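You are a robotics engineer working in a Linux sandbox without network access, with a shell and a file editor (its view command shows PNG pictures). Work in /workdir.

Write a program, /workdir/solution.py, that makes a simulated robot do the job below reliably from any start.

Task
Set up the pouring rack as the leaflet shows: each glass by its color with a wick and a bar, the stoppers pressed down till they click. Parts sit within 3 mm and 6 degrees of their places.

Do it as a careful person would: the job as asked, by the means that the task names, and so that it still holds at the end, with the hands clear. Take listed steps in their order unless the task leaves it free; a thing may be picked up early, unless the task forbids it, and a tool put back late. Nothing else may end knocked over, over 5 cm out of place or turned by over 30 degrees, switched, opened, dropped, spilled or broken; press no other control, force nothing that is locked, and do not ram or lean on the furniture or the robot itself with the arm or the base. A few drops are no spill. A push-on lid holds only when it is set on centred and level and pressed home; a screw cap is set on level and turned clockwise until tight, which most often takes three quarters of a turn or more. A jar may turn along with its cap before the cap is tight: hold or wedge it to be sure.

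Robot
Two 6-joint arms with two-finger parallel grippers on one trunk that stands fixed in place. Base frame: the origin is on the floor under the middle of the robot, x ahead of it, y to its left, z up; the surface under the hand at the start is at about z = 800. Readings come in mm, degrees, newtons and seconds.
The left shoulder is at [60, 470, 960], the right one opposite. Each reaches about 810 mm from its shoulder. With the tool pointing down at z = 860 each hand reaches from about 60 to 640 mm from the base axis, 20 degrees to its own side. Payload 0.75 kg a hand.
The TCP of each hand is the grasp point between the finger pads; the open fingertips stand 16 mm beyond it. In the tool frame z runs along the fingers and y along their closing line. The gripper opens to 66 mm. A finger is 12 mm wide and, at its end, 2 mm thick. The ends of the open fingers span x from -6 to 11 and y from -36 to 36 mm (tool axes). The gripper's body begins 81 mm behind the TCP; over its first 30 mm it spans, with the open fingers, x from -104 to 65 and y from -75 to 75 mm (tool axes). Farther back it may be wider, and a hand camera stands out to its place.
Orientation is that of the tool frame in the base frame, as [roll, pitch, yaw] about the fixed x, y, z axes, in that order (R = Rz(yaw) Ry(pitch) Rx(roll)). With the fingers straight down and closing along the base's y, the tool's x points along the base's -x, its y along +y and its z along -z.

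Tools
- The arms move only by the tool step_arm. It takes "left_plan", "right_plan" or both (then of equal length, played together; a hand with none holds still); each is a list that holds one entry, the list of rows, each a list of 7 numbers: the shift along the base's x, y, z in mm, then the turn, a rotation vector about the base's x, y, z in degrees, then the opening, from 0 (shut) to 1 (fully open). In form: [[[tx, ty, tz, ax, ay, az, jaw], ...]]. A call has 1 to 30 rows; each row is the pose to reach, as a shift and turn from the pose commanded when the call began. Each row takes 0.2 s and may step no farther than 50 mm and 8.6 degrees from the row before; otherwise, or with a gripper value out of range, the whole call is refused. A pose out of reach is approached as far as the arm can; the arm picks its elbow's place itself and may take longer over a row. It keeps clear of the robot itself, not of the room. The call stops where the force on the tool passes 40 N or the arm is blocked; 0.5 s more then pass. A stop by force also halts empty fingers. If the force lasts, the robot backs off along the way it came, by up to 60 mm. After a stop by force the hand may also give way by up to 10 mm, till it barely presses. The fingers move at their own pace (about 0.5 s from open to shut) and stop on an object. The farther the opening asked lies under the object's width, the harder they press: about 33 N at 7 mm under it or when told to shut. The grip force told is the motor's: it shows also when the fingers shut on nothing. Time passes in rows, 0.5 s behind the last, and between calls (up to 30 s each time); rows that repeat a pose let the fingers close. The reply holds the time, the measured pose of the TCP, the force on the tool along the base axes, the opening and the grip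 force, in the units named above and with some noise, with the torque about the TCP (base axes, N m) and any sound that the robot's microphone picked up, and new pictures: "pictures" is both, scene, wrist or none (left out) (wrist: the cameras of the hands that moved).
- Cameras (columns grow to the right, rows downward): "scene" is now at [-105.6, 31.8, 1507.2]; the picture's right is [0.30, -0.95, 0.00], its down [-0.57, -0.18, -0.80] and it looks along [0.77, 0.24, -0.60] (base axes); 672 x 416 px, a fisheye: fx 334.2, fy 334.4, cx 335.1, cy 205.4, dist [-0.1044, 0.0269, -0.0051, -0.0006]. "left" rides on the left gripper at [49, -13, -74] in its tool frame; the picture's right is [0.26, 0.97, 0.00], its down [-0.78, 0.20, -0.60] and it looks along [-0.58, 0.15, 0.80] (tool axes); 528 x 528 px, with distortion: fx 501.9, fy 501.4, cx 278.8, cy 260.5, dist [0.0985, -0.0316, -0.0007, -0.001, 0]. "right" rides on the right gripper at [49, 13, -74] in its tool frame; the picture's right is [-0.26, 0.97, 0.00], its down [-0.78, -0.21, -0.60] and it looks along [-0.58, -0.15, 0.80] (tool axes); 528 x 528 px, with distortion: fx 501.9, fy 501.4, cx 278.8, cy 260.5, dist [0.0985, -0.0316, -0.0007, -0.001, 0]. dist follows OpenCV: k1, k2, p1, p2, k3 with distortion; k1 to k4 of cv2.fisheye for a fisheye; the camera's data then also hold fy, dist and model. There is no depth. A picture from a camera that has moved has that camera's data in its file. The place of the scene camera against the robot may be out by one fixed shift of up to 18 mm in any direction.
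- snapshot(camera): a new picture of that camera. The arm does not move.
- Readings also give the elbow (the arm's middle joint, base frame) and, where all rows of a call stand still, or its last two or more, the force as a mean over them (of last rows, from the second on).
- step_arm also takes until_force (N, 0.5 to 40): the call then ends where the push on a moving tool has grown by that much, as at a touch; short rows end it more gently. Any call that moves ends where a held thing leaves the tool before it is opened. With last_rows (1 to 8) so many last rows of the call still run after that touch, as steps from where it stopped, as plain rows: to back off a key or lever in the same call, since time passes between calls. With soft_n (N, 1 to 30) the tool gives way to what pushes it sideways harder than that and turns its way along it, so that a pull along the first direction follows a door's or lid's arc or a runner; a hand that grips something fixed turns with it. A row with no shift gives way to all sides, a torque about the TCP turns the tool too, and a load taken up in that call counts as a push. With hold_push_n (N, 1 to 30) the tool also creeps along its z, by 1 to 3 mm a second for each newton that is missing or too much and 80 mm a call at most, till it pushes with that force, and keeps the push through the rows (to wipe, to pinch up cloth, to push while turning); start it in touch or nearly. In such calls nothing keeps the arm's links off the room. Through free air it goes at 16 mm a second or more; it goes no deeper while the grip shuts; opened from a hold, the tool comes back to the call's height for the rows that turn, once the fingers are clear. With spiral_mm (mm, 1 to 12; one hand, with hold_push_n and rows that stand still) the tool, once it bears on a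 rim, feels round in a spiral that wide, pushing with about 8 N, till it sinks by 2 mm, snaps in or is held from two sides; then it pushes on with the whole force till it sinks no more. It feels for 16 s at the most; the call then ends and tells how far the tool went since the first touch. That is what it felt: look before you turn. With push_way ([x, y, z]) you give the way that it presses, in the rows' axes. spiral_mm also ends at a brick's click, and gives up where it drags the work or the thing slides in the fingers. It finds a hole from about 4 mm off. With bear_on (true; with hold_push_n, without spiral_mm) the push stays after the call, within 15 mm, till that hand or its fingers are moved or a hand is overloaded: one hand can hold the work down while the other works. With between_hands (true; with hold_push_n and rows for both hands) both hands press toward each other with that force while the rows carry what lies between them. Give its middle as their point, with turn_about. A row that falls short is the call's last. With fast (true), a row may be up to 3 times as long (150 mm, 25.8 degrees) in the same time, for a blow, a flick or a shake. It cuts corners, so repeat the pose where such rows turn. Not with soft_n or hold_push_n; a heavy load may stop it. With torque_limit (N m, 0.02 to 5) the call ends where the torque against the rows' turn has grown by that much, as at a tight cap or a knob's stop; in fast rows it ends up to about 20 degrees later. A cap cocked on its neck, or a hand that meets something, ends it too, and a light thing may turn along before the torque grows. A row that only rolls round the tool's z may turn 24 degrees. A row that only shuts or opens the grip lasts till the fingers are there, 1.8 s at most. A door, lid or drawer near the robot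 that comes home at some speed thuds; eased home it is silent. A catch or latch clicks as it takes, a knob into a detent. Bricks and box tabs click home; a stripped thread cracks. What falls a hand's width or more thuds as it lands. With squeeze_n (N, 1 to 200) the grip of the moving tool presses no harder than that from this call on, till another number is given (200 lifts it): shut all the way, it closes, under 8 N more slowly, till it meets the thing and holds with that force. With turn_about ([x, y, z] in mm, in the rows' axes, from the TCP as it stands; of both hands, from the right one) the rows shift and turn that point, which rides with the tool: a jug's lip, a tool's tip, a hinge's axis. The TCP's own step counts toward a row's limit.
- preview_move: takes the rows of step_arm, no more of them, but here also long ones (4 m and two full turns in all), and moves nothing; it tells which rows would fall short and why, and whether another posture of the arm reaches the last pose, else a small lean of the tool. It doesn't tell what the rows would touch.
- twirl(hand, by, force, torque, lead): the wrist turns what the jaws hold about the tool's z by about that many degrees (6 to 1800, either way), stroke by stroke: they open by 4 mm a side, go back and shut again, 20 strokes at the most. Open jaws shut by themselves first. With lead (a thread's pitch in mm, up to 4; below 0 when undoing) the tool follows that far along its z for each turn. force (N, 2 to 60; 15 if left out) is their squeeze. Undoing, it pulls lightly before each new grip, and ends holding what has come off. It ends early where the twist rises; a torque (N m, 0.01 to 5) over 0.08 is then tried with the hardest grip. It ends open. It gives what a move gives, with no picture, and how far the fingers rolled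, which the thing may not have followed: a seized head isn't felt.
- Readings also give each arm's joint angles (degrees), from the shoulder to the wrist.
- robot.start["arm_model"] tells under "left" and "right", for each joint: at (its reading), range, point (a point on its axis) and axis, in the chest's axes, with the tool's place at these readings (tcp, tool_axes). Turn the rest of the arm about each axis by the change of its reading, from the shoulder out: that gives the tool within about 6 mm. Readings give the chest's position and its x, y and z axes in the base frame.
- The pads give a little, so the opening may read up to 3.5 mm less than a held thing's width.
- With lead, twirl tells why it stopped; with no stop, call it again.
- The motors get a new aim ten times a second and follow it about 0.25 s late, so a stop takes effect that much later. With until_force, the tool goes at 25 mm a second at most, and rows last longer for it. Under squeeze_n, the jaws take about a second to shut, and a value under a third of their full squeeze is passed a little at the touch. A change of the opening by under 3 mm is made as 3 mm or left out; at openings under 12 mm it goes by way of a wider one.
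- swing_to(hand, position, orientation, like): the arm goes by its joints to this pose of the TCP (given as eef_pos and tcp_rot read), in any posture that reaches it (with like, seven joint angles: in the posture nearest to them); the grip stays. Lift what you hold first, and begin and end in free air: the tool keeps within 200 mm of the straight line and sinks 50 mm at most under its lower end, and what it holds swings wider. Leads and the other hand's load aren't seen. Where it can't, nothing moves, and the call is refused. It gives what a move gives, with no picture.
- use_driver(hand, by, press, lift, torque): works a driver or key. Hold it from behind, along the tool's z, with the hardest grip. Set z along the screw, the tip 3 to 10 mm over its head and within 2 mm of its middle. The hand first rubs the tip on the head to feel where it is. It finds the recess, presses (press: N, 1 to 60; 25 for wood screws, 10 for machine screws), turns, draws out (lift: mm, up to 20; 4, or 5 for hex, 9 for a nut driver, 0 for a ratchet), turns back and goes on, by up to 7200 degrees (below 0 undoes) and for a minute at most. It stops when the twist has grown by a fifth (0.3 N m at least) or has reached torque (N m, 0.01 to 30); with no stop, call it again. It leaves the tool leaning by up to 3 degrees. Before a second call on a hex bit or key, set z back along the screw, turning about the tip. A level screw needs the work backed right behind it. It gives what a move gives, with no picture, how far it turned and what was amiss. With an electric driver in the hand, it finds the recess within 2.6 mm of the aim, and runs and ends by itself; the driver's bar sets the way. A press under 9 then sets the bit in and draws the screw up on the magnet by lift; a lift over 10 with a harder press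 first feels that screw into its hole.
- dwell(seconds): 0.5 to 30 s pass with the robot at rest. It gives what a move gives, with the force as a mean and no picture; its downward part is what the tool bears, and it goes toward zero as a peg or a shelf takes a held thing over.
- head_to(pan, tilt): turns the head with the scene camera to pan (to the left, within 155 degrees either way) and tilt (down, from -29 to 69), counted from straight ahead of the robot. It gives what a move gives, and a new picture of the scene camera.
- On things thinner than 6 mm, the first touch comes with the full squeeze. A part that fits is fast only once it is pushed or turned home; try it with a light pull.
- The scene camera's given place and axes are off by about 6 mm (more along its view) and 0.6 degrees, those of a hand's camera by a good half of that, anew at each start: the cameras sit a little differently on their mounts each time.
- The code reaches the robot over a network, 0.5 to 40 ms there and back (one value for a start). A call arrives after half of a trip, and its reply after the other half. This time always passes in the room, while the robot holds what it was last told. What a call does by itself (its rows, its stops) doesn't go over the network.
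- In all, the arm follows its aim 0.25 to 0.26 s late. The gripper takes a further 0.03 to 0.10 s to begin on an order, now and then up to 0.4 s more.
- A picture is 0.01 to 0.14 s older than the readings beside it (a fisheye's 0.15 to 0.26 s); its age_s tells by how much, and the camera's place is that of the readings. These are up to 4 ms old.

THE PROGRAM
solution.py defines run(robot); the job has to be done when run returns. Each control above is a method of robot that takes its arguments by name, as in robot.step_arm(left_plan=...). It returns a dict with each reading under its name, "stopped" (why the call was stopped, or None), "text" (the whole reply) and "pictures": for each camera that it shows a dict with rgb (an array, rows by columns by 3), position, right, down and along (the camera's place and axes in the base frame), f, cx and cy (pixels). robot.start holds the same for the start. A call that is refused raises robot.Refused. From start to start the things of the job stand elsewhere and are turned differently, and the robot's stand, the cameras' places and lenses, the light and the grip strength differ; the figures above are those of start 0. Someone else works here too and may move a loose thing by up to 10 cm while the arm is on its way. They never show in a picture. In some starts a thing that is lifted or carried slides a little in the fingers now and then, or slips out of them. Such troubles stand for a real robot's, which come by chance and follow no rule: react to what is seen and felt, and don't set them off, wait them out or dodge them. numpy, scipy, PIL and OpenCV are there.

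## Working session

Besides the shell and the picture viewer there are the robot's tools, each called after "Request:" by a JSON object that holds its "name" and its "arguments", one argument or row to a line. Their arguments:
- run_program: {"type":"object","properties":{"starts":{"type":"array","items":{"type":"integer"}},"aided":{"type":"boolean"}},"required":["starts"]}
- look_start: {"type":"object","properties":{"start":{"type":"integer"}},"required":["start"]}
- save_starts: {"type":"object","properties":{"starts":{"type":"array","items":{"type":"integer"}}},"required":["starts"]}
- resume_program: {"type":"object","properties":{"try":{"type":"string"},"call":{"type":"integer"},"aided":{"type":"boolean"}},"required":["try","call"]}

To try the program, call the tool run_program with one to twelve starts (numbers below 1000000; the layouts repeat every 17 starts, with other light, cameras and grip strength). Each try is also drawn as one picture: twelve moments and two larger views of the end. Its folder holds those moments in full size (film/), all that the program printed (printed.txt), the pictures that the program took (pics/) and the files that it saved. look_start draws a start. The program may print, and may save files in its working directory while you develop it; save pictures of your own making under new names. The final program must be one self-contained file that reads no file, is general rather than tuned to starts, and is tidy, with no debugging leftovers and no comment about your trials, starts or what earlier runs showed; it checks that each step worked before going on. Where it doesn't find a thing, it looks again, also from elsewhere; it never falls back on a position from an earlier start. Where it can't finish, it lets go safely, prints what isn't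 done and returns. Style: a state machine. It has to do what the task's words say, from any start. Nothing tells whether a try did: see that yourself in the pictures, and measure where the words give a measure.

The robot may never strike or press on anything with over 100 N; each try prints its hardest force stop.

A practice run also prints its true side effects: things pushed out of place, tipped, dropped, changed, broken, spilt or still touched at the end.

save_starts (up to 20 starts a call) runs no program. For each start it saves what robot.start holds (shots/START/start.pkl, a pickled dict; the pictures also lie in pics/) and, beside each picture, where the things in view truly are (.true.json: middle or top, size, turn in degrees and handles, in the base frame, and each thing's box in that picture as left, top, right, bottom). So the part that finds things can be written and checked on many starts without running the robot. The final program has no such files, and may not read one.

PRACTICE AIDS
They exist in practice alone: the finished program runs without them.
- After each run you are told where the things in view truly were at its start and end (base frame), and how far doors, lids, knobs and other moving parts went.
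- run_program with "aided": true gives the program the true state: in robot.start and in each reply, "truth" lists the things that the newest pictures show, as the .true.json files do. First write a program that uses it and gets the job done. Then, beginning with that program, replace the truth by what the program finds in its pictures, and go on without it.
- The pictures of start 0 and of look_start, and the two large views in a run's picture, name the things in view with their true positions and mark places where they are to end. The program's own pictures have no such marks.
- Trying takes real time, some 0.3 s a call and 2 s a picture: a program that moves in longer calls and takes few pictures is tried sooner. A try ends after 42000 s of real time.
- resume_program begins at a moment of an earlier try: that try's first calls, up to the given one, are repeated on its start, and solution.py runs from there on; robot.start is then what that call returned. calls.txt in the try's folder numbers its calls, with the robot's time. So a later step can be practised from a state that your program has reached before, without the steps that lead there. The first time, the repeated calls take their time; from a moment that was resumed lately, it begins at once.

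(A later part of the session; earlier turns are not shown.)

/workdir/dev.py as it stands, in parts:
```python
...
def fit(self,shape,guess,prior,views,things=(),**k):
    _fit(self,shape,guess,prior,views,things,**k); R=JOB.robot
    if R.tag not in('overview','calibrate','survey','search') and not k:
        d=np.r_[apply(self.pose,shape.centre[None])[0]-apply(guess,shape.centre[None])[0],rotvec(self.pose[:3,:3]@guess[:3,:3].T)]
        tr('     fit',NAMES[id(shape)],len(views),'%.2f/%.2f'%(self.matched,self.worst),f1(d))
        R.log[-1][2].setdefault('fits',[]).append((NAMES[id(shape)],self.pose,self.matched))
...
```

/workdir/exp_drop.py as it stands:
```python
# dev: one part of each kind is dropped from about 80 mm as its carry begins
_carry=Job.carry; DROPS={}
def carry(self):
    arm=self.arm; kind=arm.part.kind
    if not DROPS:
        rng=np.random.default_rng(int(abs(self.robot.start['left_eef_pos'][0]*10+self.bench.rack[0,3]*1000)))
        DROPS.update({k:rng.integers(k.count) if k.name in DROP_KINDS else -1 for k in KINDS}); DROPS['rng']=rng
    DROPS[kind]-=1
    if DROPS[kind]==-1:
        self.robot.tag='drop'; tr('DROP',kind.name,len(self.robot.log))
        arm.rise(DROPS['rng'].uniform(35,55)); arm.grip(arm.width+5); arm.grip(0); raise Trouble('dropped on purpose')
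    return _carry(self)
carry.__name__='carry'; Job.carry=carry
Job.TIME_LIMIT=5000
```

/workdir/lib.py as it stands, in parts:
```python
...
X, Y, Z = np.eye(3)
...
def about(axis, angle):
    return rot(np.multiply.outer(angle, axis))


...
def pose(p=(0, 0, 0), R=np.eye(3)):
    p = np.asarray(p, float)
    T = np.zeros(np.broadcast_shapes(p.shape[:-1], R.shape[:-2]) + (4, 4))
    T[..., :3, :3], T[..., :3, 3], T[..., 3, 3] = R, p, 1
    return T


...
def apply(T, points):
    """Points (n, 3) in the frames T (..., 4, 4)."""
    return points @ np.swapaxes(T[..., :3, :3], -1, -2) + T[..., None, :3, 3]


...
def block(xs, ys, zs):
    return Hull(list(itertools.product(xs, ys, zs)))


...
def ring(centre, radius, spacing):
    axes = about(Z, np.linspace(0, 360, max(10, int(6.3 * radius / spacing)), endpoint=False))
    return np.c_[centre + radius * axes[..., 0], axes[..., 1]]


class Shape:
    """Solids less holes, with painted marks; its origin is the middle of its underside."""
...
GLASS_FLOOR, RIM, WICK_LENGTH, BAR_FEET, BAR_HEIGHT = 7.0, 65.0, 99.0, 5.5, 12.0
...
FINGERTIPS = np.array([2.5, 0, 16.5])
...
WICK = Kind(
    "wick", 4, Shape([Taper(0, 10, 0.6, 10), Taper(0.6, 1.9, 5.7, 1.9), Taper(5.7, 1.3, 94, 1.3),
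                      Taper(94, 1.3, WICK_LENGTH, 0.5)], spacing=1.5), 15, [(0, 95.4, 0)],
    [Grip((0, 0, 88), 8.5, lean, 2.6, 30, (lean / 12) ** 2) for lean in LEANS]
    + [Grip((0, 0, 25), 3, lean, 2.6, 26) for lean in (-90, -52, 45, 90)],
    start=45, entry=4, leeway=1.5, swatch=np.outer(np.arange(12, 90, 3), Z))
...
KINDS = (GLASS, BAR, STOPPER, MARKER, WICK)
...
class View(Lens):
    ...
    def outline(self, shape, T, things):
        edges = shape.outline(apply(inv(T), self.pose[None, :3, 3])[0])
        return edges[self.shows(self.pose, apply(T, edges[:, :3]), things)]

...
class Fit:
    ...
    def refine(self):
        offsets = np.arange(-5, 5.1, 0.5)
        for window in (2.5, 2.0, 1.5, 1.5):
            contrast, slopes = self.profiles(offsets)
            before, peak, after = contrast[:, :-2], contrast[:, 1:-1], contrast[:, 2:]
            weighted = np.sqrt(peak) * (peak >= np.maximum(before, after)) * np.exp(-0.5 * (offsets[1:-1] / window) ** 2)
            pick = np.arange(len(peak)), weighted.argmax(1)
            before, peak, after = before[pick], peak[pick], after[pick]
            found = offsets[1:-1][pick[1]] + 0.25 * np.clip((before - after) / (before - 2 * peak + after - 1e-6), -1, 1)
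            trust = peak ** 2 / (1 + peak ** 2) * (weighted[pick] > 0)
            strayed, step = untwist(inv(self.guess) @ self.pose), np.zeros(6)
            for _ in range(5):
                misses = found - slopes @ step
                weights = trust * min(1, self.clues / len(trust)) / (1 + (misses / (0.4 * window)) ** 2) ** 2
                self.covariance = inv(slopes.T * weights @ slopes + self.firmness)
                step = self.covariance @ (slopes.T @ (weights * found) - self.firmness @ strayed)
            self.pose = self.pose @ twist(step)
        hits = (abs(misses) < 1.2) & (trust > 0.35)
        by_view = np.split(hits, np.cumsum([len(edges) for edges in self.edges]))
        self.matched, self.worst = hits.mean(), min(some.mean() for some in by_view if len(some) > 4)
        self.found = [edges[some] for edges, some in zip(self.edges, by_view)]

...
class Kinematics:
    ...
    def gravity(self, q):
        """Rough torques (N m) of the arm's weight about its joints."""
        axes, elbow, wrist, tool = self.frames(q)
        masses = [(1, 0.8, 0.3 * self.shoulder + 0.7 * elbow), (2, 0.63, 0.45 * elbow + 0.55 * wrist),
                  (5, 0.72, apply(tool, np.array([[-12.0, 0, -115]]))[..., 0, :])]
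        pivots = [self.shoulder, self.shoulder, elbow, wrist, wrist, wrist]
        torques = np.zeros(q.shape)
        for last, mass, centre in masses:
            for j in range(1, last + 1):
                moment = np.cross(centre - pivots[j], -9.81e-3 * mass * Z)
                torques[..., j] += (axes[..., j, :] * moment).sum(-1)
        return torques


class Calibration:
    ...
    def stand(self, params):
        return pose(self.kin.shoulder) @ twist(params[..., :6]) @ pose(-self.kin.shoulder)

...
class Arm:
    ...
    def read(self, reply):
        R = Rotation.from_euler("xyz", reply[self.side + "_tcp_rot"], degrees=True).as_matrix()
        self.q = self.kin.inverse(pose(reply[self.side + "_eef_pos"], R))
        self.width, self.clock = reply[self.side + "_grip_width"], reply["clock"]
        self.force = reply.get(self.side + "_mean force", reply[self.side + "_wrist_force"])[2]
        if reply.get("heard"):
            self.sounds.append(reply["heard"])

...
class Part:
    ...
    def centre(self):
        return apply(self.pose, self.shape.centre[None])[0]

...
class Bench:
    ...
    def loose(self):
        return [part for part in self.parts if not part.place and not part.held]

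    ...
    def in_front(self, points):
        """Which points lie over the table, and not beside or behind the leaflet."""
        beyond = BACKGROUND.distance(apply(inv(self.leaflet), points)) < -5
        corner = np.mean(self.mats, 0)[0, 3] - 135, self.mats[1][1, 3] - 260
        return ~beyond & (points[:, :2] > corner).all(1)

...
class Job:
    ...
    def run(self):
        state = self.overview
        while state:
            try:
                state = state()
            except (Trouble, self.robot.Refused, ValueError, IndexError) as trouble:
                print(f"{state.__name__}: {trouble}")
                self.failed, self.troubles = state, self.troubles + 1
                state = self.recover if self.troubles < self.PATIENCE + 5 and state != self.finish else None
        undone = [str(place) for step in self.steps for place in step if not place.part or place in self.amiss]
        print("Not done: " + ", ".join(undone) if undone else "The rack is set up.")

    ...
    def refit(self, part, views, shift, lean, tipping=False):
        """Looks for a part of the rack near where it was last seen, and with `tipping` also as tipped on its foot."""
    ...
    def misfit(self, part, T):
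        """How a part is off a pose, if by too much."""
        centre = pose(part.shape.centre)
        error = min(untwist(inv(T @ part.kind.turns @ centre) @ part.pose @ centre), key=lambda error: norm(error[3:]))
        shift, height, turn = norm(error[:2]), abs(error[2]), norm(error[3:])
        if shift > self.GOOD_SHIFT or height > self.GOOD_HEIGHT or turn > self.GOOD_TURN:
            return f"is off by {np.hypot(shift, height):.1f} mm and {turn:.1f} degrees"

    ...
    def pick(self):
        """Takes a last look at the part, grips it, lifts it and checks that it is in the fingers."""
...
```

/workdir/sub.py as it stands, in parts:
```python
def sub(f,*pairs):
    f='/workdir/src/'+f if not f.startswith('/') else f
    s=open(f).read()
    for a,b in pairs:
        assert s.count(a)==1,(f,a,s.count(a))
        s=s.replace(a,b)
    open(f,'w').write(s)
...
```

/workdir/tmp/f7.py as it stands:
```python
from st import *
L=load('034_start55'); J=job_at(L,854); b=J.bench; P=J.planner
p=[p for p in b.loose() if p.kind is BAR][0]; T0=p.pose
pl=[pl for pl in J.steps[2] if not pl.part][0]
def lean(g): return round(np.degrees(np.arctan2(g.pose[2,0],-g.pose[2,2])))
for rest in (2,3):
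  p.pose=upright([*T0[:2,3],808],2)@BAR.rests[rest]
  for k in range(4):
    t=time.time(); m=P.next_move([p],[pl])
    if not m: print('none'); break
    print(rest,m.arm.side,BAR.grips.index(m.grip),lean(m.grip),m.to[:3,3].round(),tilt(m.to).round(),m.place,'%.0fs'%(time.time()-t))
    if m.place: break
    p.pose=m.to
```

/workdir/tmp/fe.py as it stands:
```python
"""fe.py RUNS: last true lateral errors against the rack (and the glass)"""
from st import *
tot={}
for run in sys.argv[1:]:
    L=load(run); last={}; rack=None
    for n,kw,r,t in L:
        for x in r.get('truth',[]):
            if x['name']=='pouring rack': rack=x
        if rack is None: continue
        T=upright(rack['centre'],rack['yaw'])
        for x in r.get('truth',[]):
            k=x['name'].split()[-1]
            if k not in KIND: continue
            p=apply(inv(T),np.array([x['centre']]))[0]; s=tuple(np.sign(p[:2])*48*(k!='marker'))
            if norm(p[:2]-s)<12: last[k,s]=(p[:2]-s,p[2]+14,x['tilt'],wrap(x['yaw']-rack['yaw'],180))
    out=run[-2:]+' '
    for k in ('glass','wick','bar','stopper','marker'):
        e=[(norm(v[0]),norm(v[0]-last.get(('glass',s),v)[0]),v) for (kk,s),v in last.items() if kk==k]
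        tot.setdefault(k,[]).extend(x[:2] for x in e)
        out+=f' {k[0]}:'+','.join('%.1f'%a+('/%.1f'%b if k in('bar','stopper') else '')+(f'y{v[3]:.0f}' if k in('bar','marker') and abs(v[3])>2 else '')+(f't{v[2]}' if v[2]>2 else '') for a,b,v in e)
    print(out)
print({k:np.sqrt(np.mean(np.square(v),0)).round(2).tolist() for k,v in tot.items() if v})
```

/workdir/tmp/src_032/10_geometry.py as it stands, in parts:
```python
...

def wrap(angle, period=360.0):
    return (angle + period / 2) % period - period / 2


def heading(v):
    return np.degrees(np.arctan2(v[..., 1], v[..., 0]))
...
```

View /workdir/runs/035_start55/film.png

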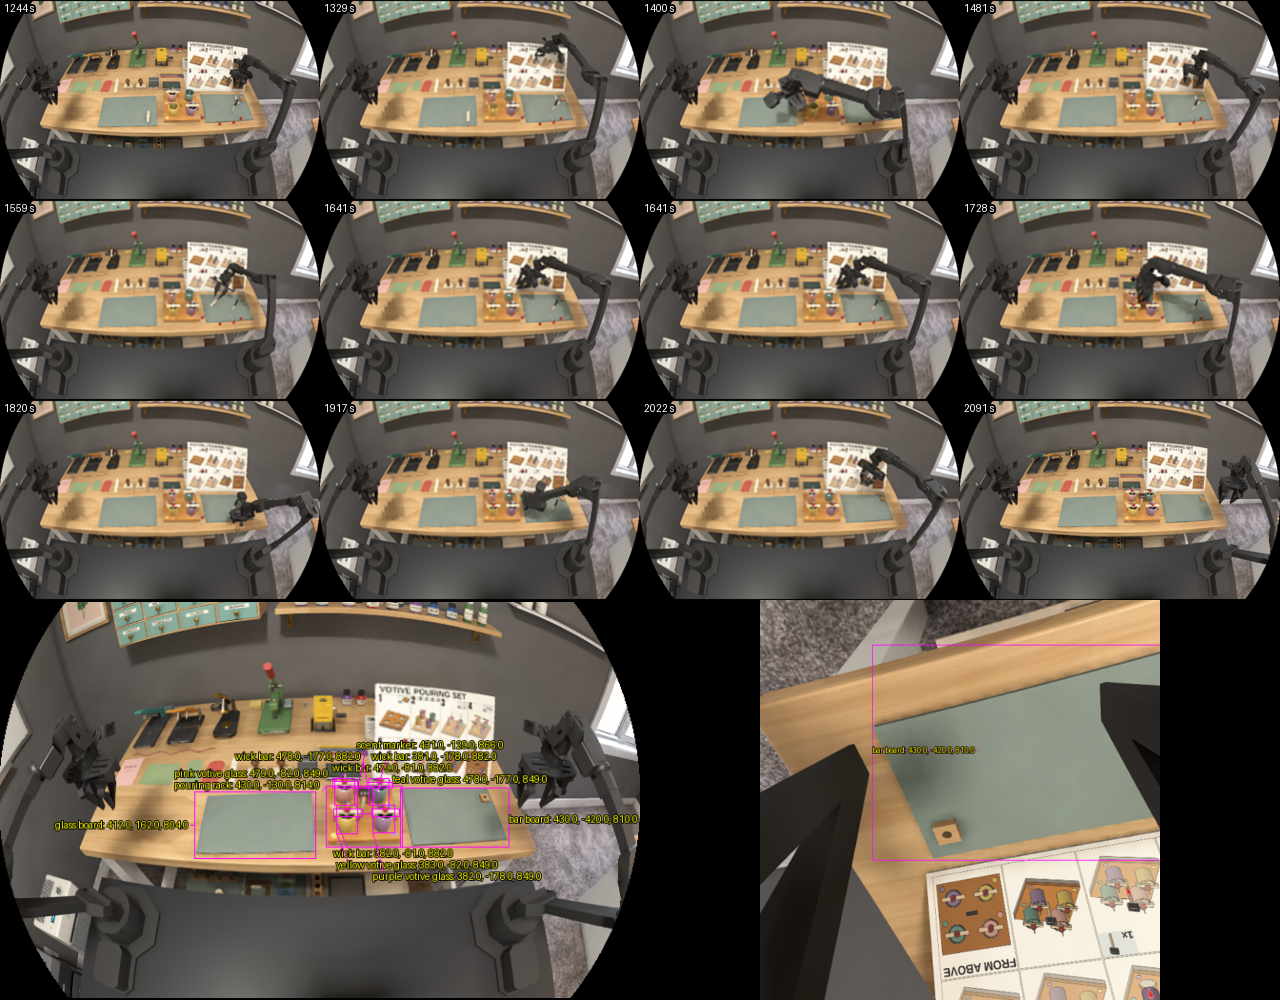

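```bash
cd /workdir/tmp; python3 fe.py 032_start54 032_start63 032_start64 032_start65; sed -n 251,296p ../runs/032_start54/trace.txt | cut -c1-130; grep -n "TROUBLE\|inspect" ../runs/032_start6[345]/trace.txt | cut -c9-; cat ../runs/032_start63/printed.txt
```

```text
54  g:1.7,1.5,0.7,1.6 w:1.7,1.7,0.7,2.5 b:0.6/1.0,1.6/1.0,1.5/0.0,1.6/0.0 s:0.7/0.0,1.7/0.0,2.5/1.0,1.7/1.0 m:1.0
63  g:1.9,0.5,0.5,1.0 w:1.4,0.7,1.3,1.0 b:1.9/1.4,1.9/0.0,0.7/1.0,1.8/1.0 s:1.3/1.0,1.4/1.0,0.7/1.0,1.0/0.0 m:1.0
64  g:1.3,0.5,1.3,1.9 w:1.9,0.5,1.3,1.4 b:1.3/0.0,1.9/0.0,0.5/0.0,1.9/1.0 s:1.3/1.0,1.9/1.0,1.4/1.4,0.5/0.0 m:1.0
65  g:0.5,1.5,0.5,0.5 w:1.3,2.8,0.5,0.9 b:2.5/1.0,0.5/0.0,0.9/1.0,1.3/1.4 s:2.8/1.4,0.5/0.0,1.3/1.4,0.9/1.0 m:0.0
{'glass': [1.21, 0.0], 'wick': [1.49, 0.94], 'bar': [1.52, 0.83], 'stopper': [1.49, 0.94], 'marker': [0.87, 0.0]}
locate@547 teal bar right w11 lean 0 from [ 423. -200.  814.] tilt 1.0 to bar of the teal seat
     fit bar 1 0.93/0.93 [0.4 -0.6 -1.1 -1.8 0.4 -0.1]
     fit bar 1 0.95/0.95 [-0.2 -0.3 -1.0 -1.8 5.0 0.2]
pick@552
     fit bar 1 0.99/0.99 [0.2 -0.0 -0.9 -2.3 0.4 -0.2]
   close_in off [0.2 0.5 0.6] rot [0.3 -0.4 0.2] F 1.49 q [34. 34. 85. -1. 61. 31.]
   hold@562 [-0.5 0.1 -0.5 0.0 0.2 0.2] w 9.8 
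carry@562
   hold@564 [-0.5 -0.0 -0.5 0.1 0.1 0.3] w 9.8 
   hold@566 [-0.5 0.0 -0.5 0.0 0.2 0.3] w 9.8 
     fit glass 2 0.95/0.92 [0.3 -0.5 -0.2 0.0 0.0 0.0]
     fit wick 2 0.85/0.83 [0.1 -0.1 -0.6 0.0 0.0 0.0]
thread@566
   close_in off [1.0 0.9 0.1] rot [-0.7 0.7 -0.1] F 0.26 q [ 49.  49.  36.  -2.  98. 134.]
   hold@572 [-0.5 -0.0 -0.5 0.1 0.1 0.3] w 9.8 
   lower off [-0.9 -1.4 0.4] dF 1.4
slide@575
   close_in off [0.3 1.2 2.2] rot [-0.1 -0.1 0.0] F 0.78 q [ 49.  47.  46.  -2.  89. 134.]
   lower off [0.2 1.1 -0.1] dF -0.2
seat@580
release@580
verify@582
     fit bar 2 0.64/0.56 [0.1 -0.6 1.1 -1.1 0.3 0.4]
     fit bar 2 0.65/0.52 [0.0 -0.5 0.8 0.9 0.2 -0.3]
     fit wick 2 0.45/0.45 [-0.4 -0.4 0.3 -1.1 0.4 -0.0]
TROUBLE verify 587 the bar of the teal seat is not on its wick
recover@587
choose@588
audit@588
     fit rack 1 0.52/0.52 [-0.3 0.7 0.1 -0.0 0.0 0.1]
     fit rack 5 0.54/0.30 [0.1 -0.9 -0.2 0.0 -0.0 -0.1]
     fit rack 1 0.60/0.60 [-0.2 -0.3 -0.2 -0.0 0.0 0.1]
     fit rack 5 0.54/0.29 [0.1 0.1 0.1 0.0 -0.0 -0.1]
     fit rack 1 0.59/0.59 [-0.1 -0.3 -0.0 -0.0 -0.0 -0.0]
     fit rack 5 0.55/0.30 [-0.1 0.1 -0.0 0.1 0.0 0.1]
     fit rack 1 0.67/0.67 [0.1 -0.1 0.3 0.0 -0.0 0.1]
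     fit rack 5 0.55/0.30 [-0.2 -0.1 -0.3 0.0 0.0 -0.1]
     fit rack 1 0.61/0.61 [-0.2 -0.2 0.0 0.0 -0.0 0.0]
     fit rack 5 0.55/0.30 [0.1 -0.0 -0.1 0.0 -0.0 0.0]
     fit wick 5 0.62/0.37 [-0.3 0.5 1.2 0.1 0.3 0.0]
     fit wick 5 0.57/0.34 [-0.3 0.5 0.4 0.1 0.2 0.0]
     fit glass 5 0.88/0.63 [-0.3 0.3 0.3 -0.1 0.0 -0.0]
     fit glass 5 0.89/0.63 [-0.3 0.3 0.3 -0.1 -0.0 -0.0]
choose@601
locate@601 teal bar right w11 lean 35 from [426. -17. 882.] tilt 1.0 to bar of the teal seat
     fit bar 2 0.83/0.78 [-0.9 -0.3 -1.2 -0.2 1.0 0.2]
032_start63/trace.txt:574:inspect@1179
032_start63/trace.txt:617:inspect@1242
032_start64/trace.txt:311:TROUBLE verify 690 the bar of the pink seat is off by 1.5 mm and 4.6 degrees
032_start64/trace.txt:516:inspect@1068
032_start65/trace.txt:515:inspect@1104
carry: dropped on purpose
carry: dropped on purpose
carry: dropped on purpose
carry: dropped on purpose
carry: dropped on purpose
verify: the bar of the yellow seat is off by 0.7 mm and 6.6 degrees
verify: the bar of the yellow seat is off by 2.3 mm and 1.5 degrees
The rack is set up.
calls 1255 cpu 221 MB 228
```

```bash
cd /workdir; cat build.py; awk 'length>120{print FILENAME":"FNR": "$0}' src/*.py
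```

```text
"""python3 build.py [extra.py ...]  -> solution.py (src/* + extras); also writes lib.py (src/* only)"""
import glob,sys
src=''.join(open(f).read() for f in sorted(glob.glob('src/*.py'))).rstrip()+'\n'
open('lib.py','w').write(src)
open('solution.py','w').write(src+''.join('\n\n'+open(f).read() for f in sys.argv[1:]))
src/25_parts.py:55:     return Shape([block((-27, 29), side * (opening / 2 + np.array([8, 31])), (-81, -44)) for side in (-1, 1)], spacing=12)
src/30_vision.py:147:             weighted = np.sqrt(peak) * (peak >= np.maximum(before, after)) * np.exp(-0.5 * (offsets[1:-1] / window) ** 2)
src/30_vision.py:150:             found = offsets[1:-1][pick[1]] + 0.25 * np.clip((before - after) / (before - 2 * peak + after - 1e-6), -1, 1)
src/40_arm.py:229:         wrist = T[..., :3, 3] - self.kin.hand * T[..., :3, 2] - self.cal.stand(self.cal.params)[:3] @ [*self.kin.shoulder, 1]
src/50_bench.py:71:         return Counter({kind: kind.count for kind in KINDS}) - Counter(part.kind for part in self.parts) - self.written_off
src/55_find.py:117:         turned = [pose(apply(fit.pose, kind.shape.centre[None])[0], about(Z, yaw) @ about(Y, angle)) @ pose(-kind.shape.centre)
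src/55_find.py:126:     """Adds to the bench such missing parts of a kind as the views show: clear ones at once, then the best of the rest."""
src/60_plan.py:106:         for other in sorted(self.bench.loose(), key=lambda other: min(norm(other.centre - part.centre) for part in parts)):
src/60_plan.py:133:         for i, j in sorted(itertools.product(range(len(heights)), repeat=2), key=lambda pair: heights[list(pair)].sum()):
src/70_job.py:285:             points = np.vstack([ring(RIM * Z, 25, 8)[:, :3], np.outer(np.arange(70, 106 if kind is not WICK else 0), Z)])
src/70_job.py:416:                 if not self.refit(place.part, views, 3, 3, tipping=True) or self.misfit(place.part, bench.rack @ place.local):
```

```bash
cd /workdir; cp -r src tmp/src_035; grep -n "\[None\])" src/*.py | cut -c1-190
```

```text
src/20_shapes.py:117:        near = np.maximum(other.distance(apply(poses, self.centre[None])[:, 0]) - self.size,
src/20_shapes.py:118:                          self.distance(apply(back, other.centre[None])[:, 0]) - other.size) < enough
src/30_vision.py:184:    face = shape.outline(apply(inv(rest), 1e5 * Z[None])[0])
src/40_arm.py:239:        return target - apply(self.tool, point[None])[0]
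src/40_arm.py:322:        return apply(self.hold, point[None])[0]
src/50_bench.py:15:        return apply(self.pose, self.shape.centre[None])[0]
src/55_find.py:58:            sight = apply(T, kind.shape.centre[None])[0] - eye
src/55_find.py:117:        turned = [pose(apply(fit.pose, kind.shape.centre[None])[0], about(Z, yaw) @ about(Y, angle)) @ pose(-kind.shape.centre)
src/55_find.py:130:        centre = apply(T, kind.shape.centre[None])
src/55_find.py:133:            and norm(apply(where, shape.centre[None]) - centre) > 13
src/55_find.py:174:                moved |= norm(apply(fit.pose - before, part.shape.centre[None])) > 6 or tilt(inv(before) @ T) > 45
src/70_job.py:250:        tips = apply(T, FINGERTIPS[None])[0]
src/70_job.py:289:            move.to[:3, 3] = apply(glass.pose, (place.local[2, 3] - RACK_FLOOR) * Z[None])[0]
src/70_job.py:305:        tip = apply(move.place.under(WICK).part.pose, WICK_LENGTH * Z[None])[0]
```

```bash
cd /workdir; export OMP_NUM_THREADS=1 OPENBLAS_NUM_THREADS=1; python3 - <<'E'
from sub import *
sub('10_geometry.py',('''    """Points (n, 3) in the frames T (..., 4, 4)."""
''','''    """A point, or points (n, 3), in the frames T (..., 4, 4)."""
    if points.ndim == 1:
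        return T[..., :3, :3] @ points + T[..., :3, 3]
'''))
sub('20_shapes.py',("apply(poses, self.centre[None])[:, 0]","apply(poses, self.centre)"),("apply(back, other.centre[None])[:, 0]","apply(back, other.centre)"))
sub('25_parts.py',("""    return Shape([block((-27, 29), side * (opening / 2 + np.array([8, 31])), (-81, -44)) for side in (-1, 1)], spacing=12)""",
"""    span = opening / 2 + np.array([8, 31])
    return Shape([block((-27, 29), side * span, (-81, -44)) for side in (-1, 1)], spacing=12)"""))
sub('30_vision.py',("apply(inv(rest), 1e5 * Z[None])[0]","apply(inv(rest), 1e5 * Z)"),
("apply(inv(T), self.pose[None, :3, 3])[0]","apply(inv(T), self.pose[:3, 3])"),
("""        offsets = np.arange(-5, 5.1, 0.5)
        for window in (2.5, 2.0, 1.5, 1.5):""","""        \"\"\"Moves each edge onto the nearest peak of contrast, discounting those that disagree with the rest.\"\"\"
        offsets = np.arange(-5, 5.1, 0.5)
        inner = offsets[1:-1]
        for window in (2.5, 2.0, 1.5, 1.5):"""),
("np.exp(-0.5 * (offsets[1:-1] / window) ** 2)","np.exp(-0.5 * (inner / window) ** 2)"),
("found = offsets[1:-1][pick[1]] +","found = inner[pick[1]] +"))
sub('40_arm.py',("apply(self.tool, point[None])[0]","apply(self.tool, point)"),("apply(self.hold, point[None])[0]","apply(self.hold, point)"),
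("apply(tool, np.array([[-12.0, 0, -115]]))[..., 0, :]","apply(tool, np.array([-12.0, 0, -115]))"),
("self.cal.stand(self.cal.params)[:3] @ [*self.kin.shoulder, 1]","apply(self.cal.stand(self.cal.params), self.kin.shoulder)"),
("""        wrist = T[..., :3, 3] - self.kin.hand * T[..., :3, 2] - apply(self.cal.stand(self.cal.params), self.kin.shoulder)
""","""        wrist = apply(T, -self.kin.hand * Z) - apply(self.cal.stand(self.cal.params), self.kin.shoulder)
"""))
sub('50_bench.py',("apply(self.pose, self.shape.centre[None])[0]","apply(self.pose, self.shape.centre)"),
("""        return Counter({kind: kind.count for kind in KINDS}) - Counter(part.kind for part in self.parts) - self.written_off
""","""        known = Counter(part.kind for part in self.parts)
        return Counter({kind: kind.count for kind in KINDS}) - known - self.written_off
"""))
sub('55_find.py',("apply(T, kind.shape.centre[None])[0] - eye","apply(T, kind.shape.centre) - eye"),
("""        turned = [pose(apply(fit.pose, kind.shape.centre[None])[0], about(Z, yaw) @ about(Y, angle)) @ pose(-kind.shape.centre)
""","""        turned = [pose(apply(fit.pose, kind.shape.centre), about(Z, yaw) @ about(Y, angle)) @ pose(-kind.shape.centre)
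"""),
("""        centre = apply(T, kind.shape.centre[None])
        return bench.in_front(centre)[0] and all(""","""        centre = apply(T, kind.shape.centre)
        return bench.in_front(centre[None])[0] and all("""),
("apply(where, shape.centre[None])","apply(where, shape.centre)"),
("apply(fit.pose - before, part.shape.centre[None])","apply(fit.pose - before, part.shape.centre)"),
("Adds to the bench such missing parts of a kind as the views show: clear ones at once, then the best of the rest.","Adds to the bench the missing parts of a kind that the views show: clear ones, then the best of the rest."))
sub('60_plan.py',("""        for other in sorted(self.bench.loose(), key=lambda other: min(norm(other.centre - part.centre) for part in parts)):
""","""        centres = np.array([part.centre for part in parts])
        for other in sorted(self.bench.loose(), key=lambda other: norm(other.centre - centres, axis=1).min()):
"""),
("""        for i, j in sorted(itertools.product(range(len(heights)), repeat=2), key=lambda pair: heights[list(pair)].sum()):
""","""        for i, j in sorted(np.ndindex(len(ups), len(downs)), key=lambda pair: heights[list(pair)].sum()):
"""))
sub('70_job.py',("apply(T, FINGERTIPS[None])[0]","apply(T, FINGERTIPS)"),
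("* Z[None])[0]\n        else","* Z)\n        else"),
("WICK_LENGTH * Z[None])[0]","WICK_LENGTH * Z)"),
("""            points = np.vstack([ring(RIM * Z, 25, 8)[:, :3], np.outer(np.arange(70, 106 if kind is not WICK else 0), Z)])
""","""            points = ring(RIM * Z, 25, 8)[:, :3]
            if kind is not WICK:
                points = np.vstack([points, np.outer(np.arange(RIM + 5, GLASS_FLOOR + WICK_LENGTH), Z)])
"""),
("""                if not self.refit(place.part, views, 3, 3, tipping=True) or self.misfit(place.part, bench.rack @ place.local):
""","""                seen = self.refit(place.part, views, 3, 3, tipping=True)
                if not seen or self.misfit(place.part, bench.rack @ place.local):
"""),
("self.robot.Refused, ValueError, IndexError)","self.robot.Refused, ValueError, IndexError, cv2.error)"))
E
awk 'length>120{print FILENAME":"FNR": "$0}' src/*.py; python3 build.py rec.py dev.py; python3 - <<'E'
import ast,re,collections
s=open('/workdir/lib.py').read(); t=ast.parse(s)
names=collections.Counter(re.findall(r'[A-Za-z_]\w*',s))
for n in ast.walk(t):
    if isinstance(n,(ast.FunctionDef,ast.ClassDef)) and names[n.name]<2: print('unused def',n.name)
    if isinstance(n,ast.Name) and isinstance(n.ctx,ast.Store) and names[n.id]<2: print('unused var',n.id,n.lineno)
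    if isinstance(n,ast.Attribute) and isinstance(n.ctx,ast.Store) and names[n.attr]<2: print('unused attr',n.attr)
E
cd tmp; python3 b1.py 029_start60 029_start54; python3 f7.py
```

```text
unused def wrap
9_start60 23v 21s | g 0.90 0.00 | b 0.88 0.00 | s 1.00 0.00 | m 1.01 0.16 | w 0.81 0.00
9_start54 25v 26s | g 0.93 0.00 | b 0.84 0.00 | s 0.88 0.00 | m 0.86 0.00 | w 0.80 0.00
2 right 16 -155 [ 460. -310.  820.] 180.0 None 43s
2 right 13 140 [ 490. -376.  842.] 90.0 None 42s
2 right 3 35 [ 483. -163.  876.] 0.0 bar of the teal seat 0s
3 right 24 45 [360. 106. 842.] 90.0 None 43s
3 right 4 42 [ 483. -163.  876.] 0.0 bar of the teal seat 0s
```

```bash
cd /workdir; python3 - <<'E'
from sub import *
sub('10_geometry.py',('''def wrap(angle, period=360.0):
    return (angle + period / 2) % period - period / 2


''',''))
open('dv.py','a').write("def wrap(angle, period=360.0): return (angle + period / 2) % period - period / 2\n")
E
grep -n "wrap" dev.py rec.py exp_from.py exp_drop.py; python3 build.py rec.py dev.py
```

```text
(no output)
```

Request:
{"name": "run_program", "arguments": {
  "starts": [67],
  "aided": true
}}

```text
start 67: the program ran to its end; ended at 1334 s after 888 calls; force stops 0; side effects: none; picture: runs/036_start67/film.png
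truly, at the start (base frame, mm): pouring rack middle [380.0, -80.0, 814.0], turned -90.0 degrees; pink votive glass middle [429.0, 66.0, 841.0], turned 111.0 degrees; votive wick middle [317.0, 321.0, 857.0], turned -86.0 degrees; wick bar middle [423.0, -261.0, 814.0], turned 109.0 degrees; teal votive glass middle [386.0, 381.0, 838.0], turned -88.0 degrees; votive wick middle [322.0, 243.0, 857.0], turned -86.0 degrees; wick bar middle [439.0, -325.0, 811.0], turned -4.0 degrees; yellow votive glass middle [422.0, 172.0, 841.0], turned -86.0 degrees; votive wick middle [327.0, 165.0, 857.0], turned -86.0 degrees; wick bar middle [405.0, -370.0, 814.0], turned -1.0 degrees; purple votive glass middle [395.0, 273.0, 841.0], turned 173.0 degrees; votive wick middle [332.0, 88.0, 857.0], turned -86.0 degrees; wick bar middle [404.0, -430.0, 814.0], turned -1.0 degrees; scent marker middle [336.0, -370.0, 857.0], turned 13.0 degrees; wick stopper middle [270.0, -318.0, 815.0], turned -79.0 degrees; wick stopper middle [268.0, -419.0, 815.0], turned 108.0 degrees
truly, at the end (base frame, mm): pouring rack middle [380.0, -80.0, 814.0], turned -90.0 degrees; pink votive glass middle [428.0, -31.0, 849.0], turned 111.0 degrees; votive wick middle [331.0, -129.0, 871.0], turned -175.0 degrees; wick bar middle [428.0, -31.0, 882.0], turned 90.0 degrees; teal votive glass middle [428.0, -128.0, 849.0], turned 88.0 degrees; wick bar middle [427.0, -128.0, 882.0], turned 90.0 degrees; yellow votive glass middle [332.0, -31.0, 849.0], turned 94.0 degrees; wick bar middle [331.0, -129.0, 882.0], turned 90.0 degrees; purple votive glass middle [332.0, -129.0, 849.0], turned -23.0 degrees; wick bar middle [331.0, -31.0, 882.0], turned -90.0 degrees; scent marker middle [380.0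, -79.0, 865.0], turned 90.0 degrees; bar board middle [359.0, -375.0, 810.0], turned -91.0 degrees; glass board middle [374.0, 208.0, 804.0], turned -86.0 degrees; leaflet middle [603.0, -363.0, 933.0], turned -89.0 degrees; gift tag middle [570.0, 385.0, 800.0], turned -95.0 degrees
The rack is set up.
calls 889 cpu 78 MB 195
```

```bash
cd /workdir/tmp; python3 fe.py 036_start67; tail -5 ../solution.py
```

```text
67  g:1.0,1.0,0.0,1.0 w:1.0,1.4,0.0,1.4 b:1.4/1.0,1.0/0.0,1.0/1.0,1.4/1.0 s:1.0/0.0,0.0/0.0,1.4/1.0,1.4/1.0 m:1.0
{'glass': [0.87, 0.0], 'wick': [1.12, 0.71], 'bar': [1.22, 0.87], 'stopper': [1.12, 0.71], 'marker': [1.0, 0.0]}
    global JOB
    R=Rec(robot,REPLAY); JOB=Job(R)
    try: JOB.run()
    finally:
        R.save(); import resource; print('calls',len(R.log),'cpu %.0f'%time.process_time(),'MB',resource.getrusage(0).ru_maxrss>>10)
```

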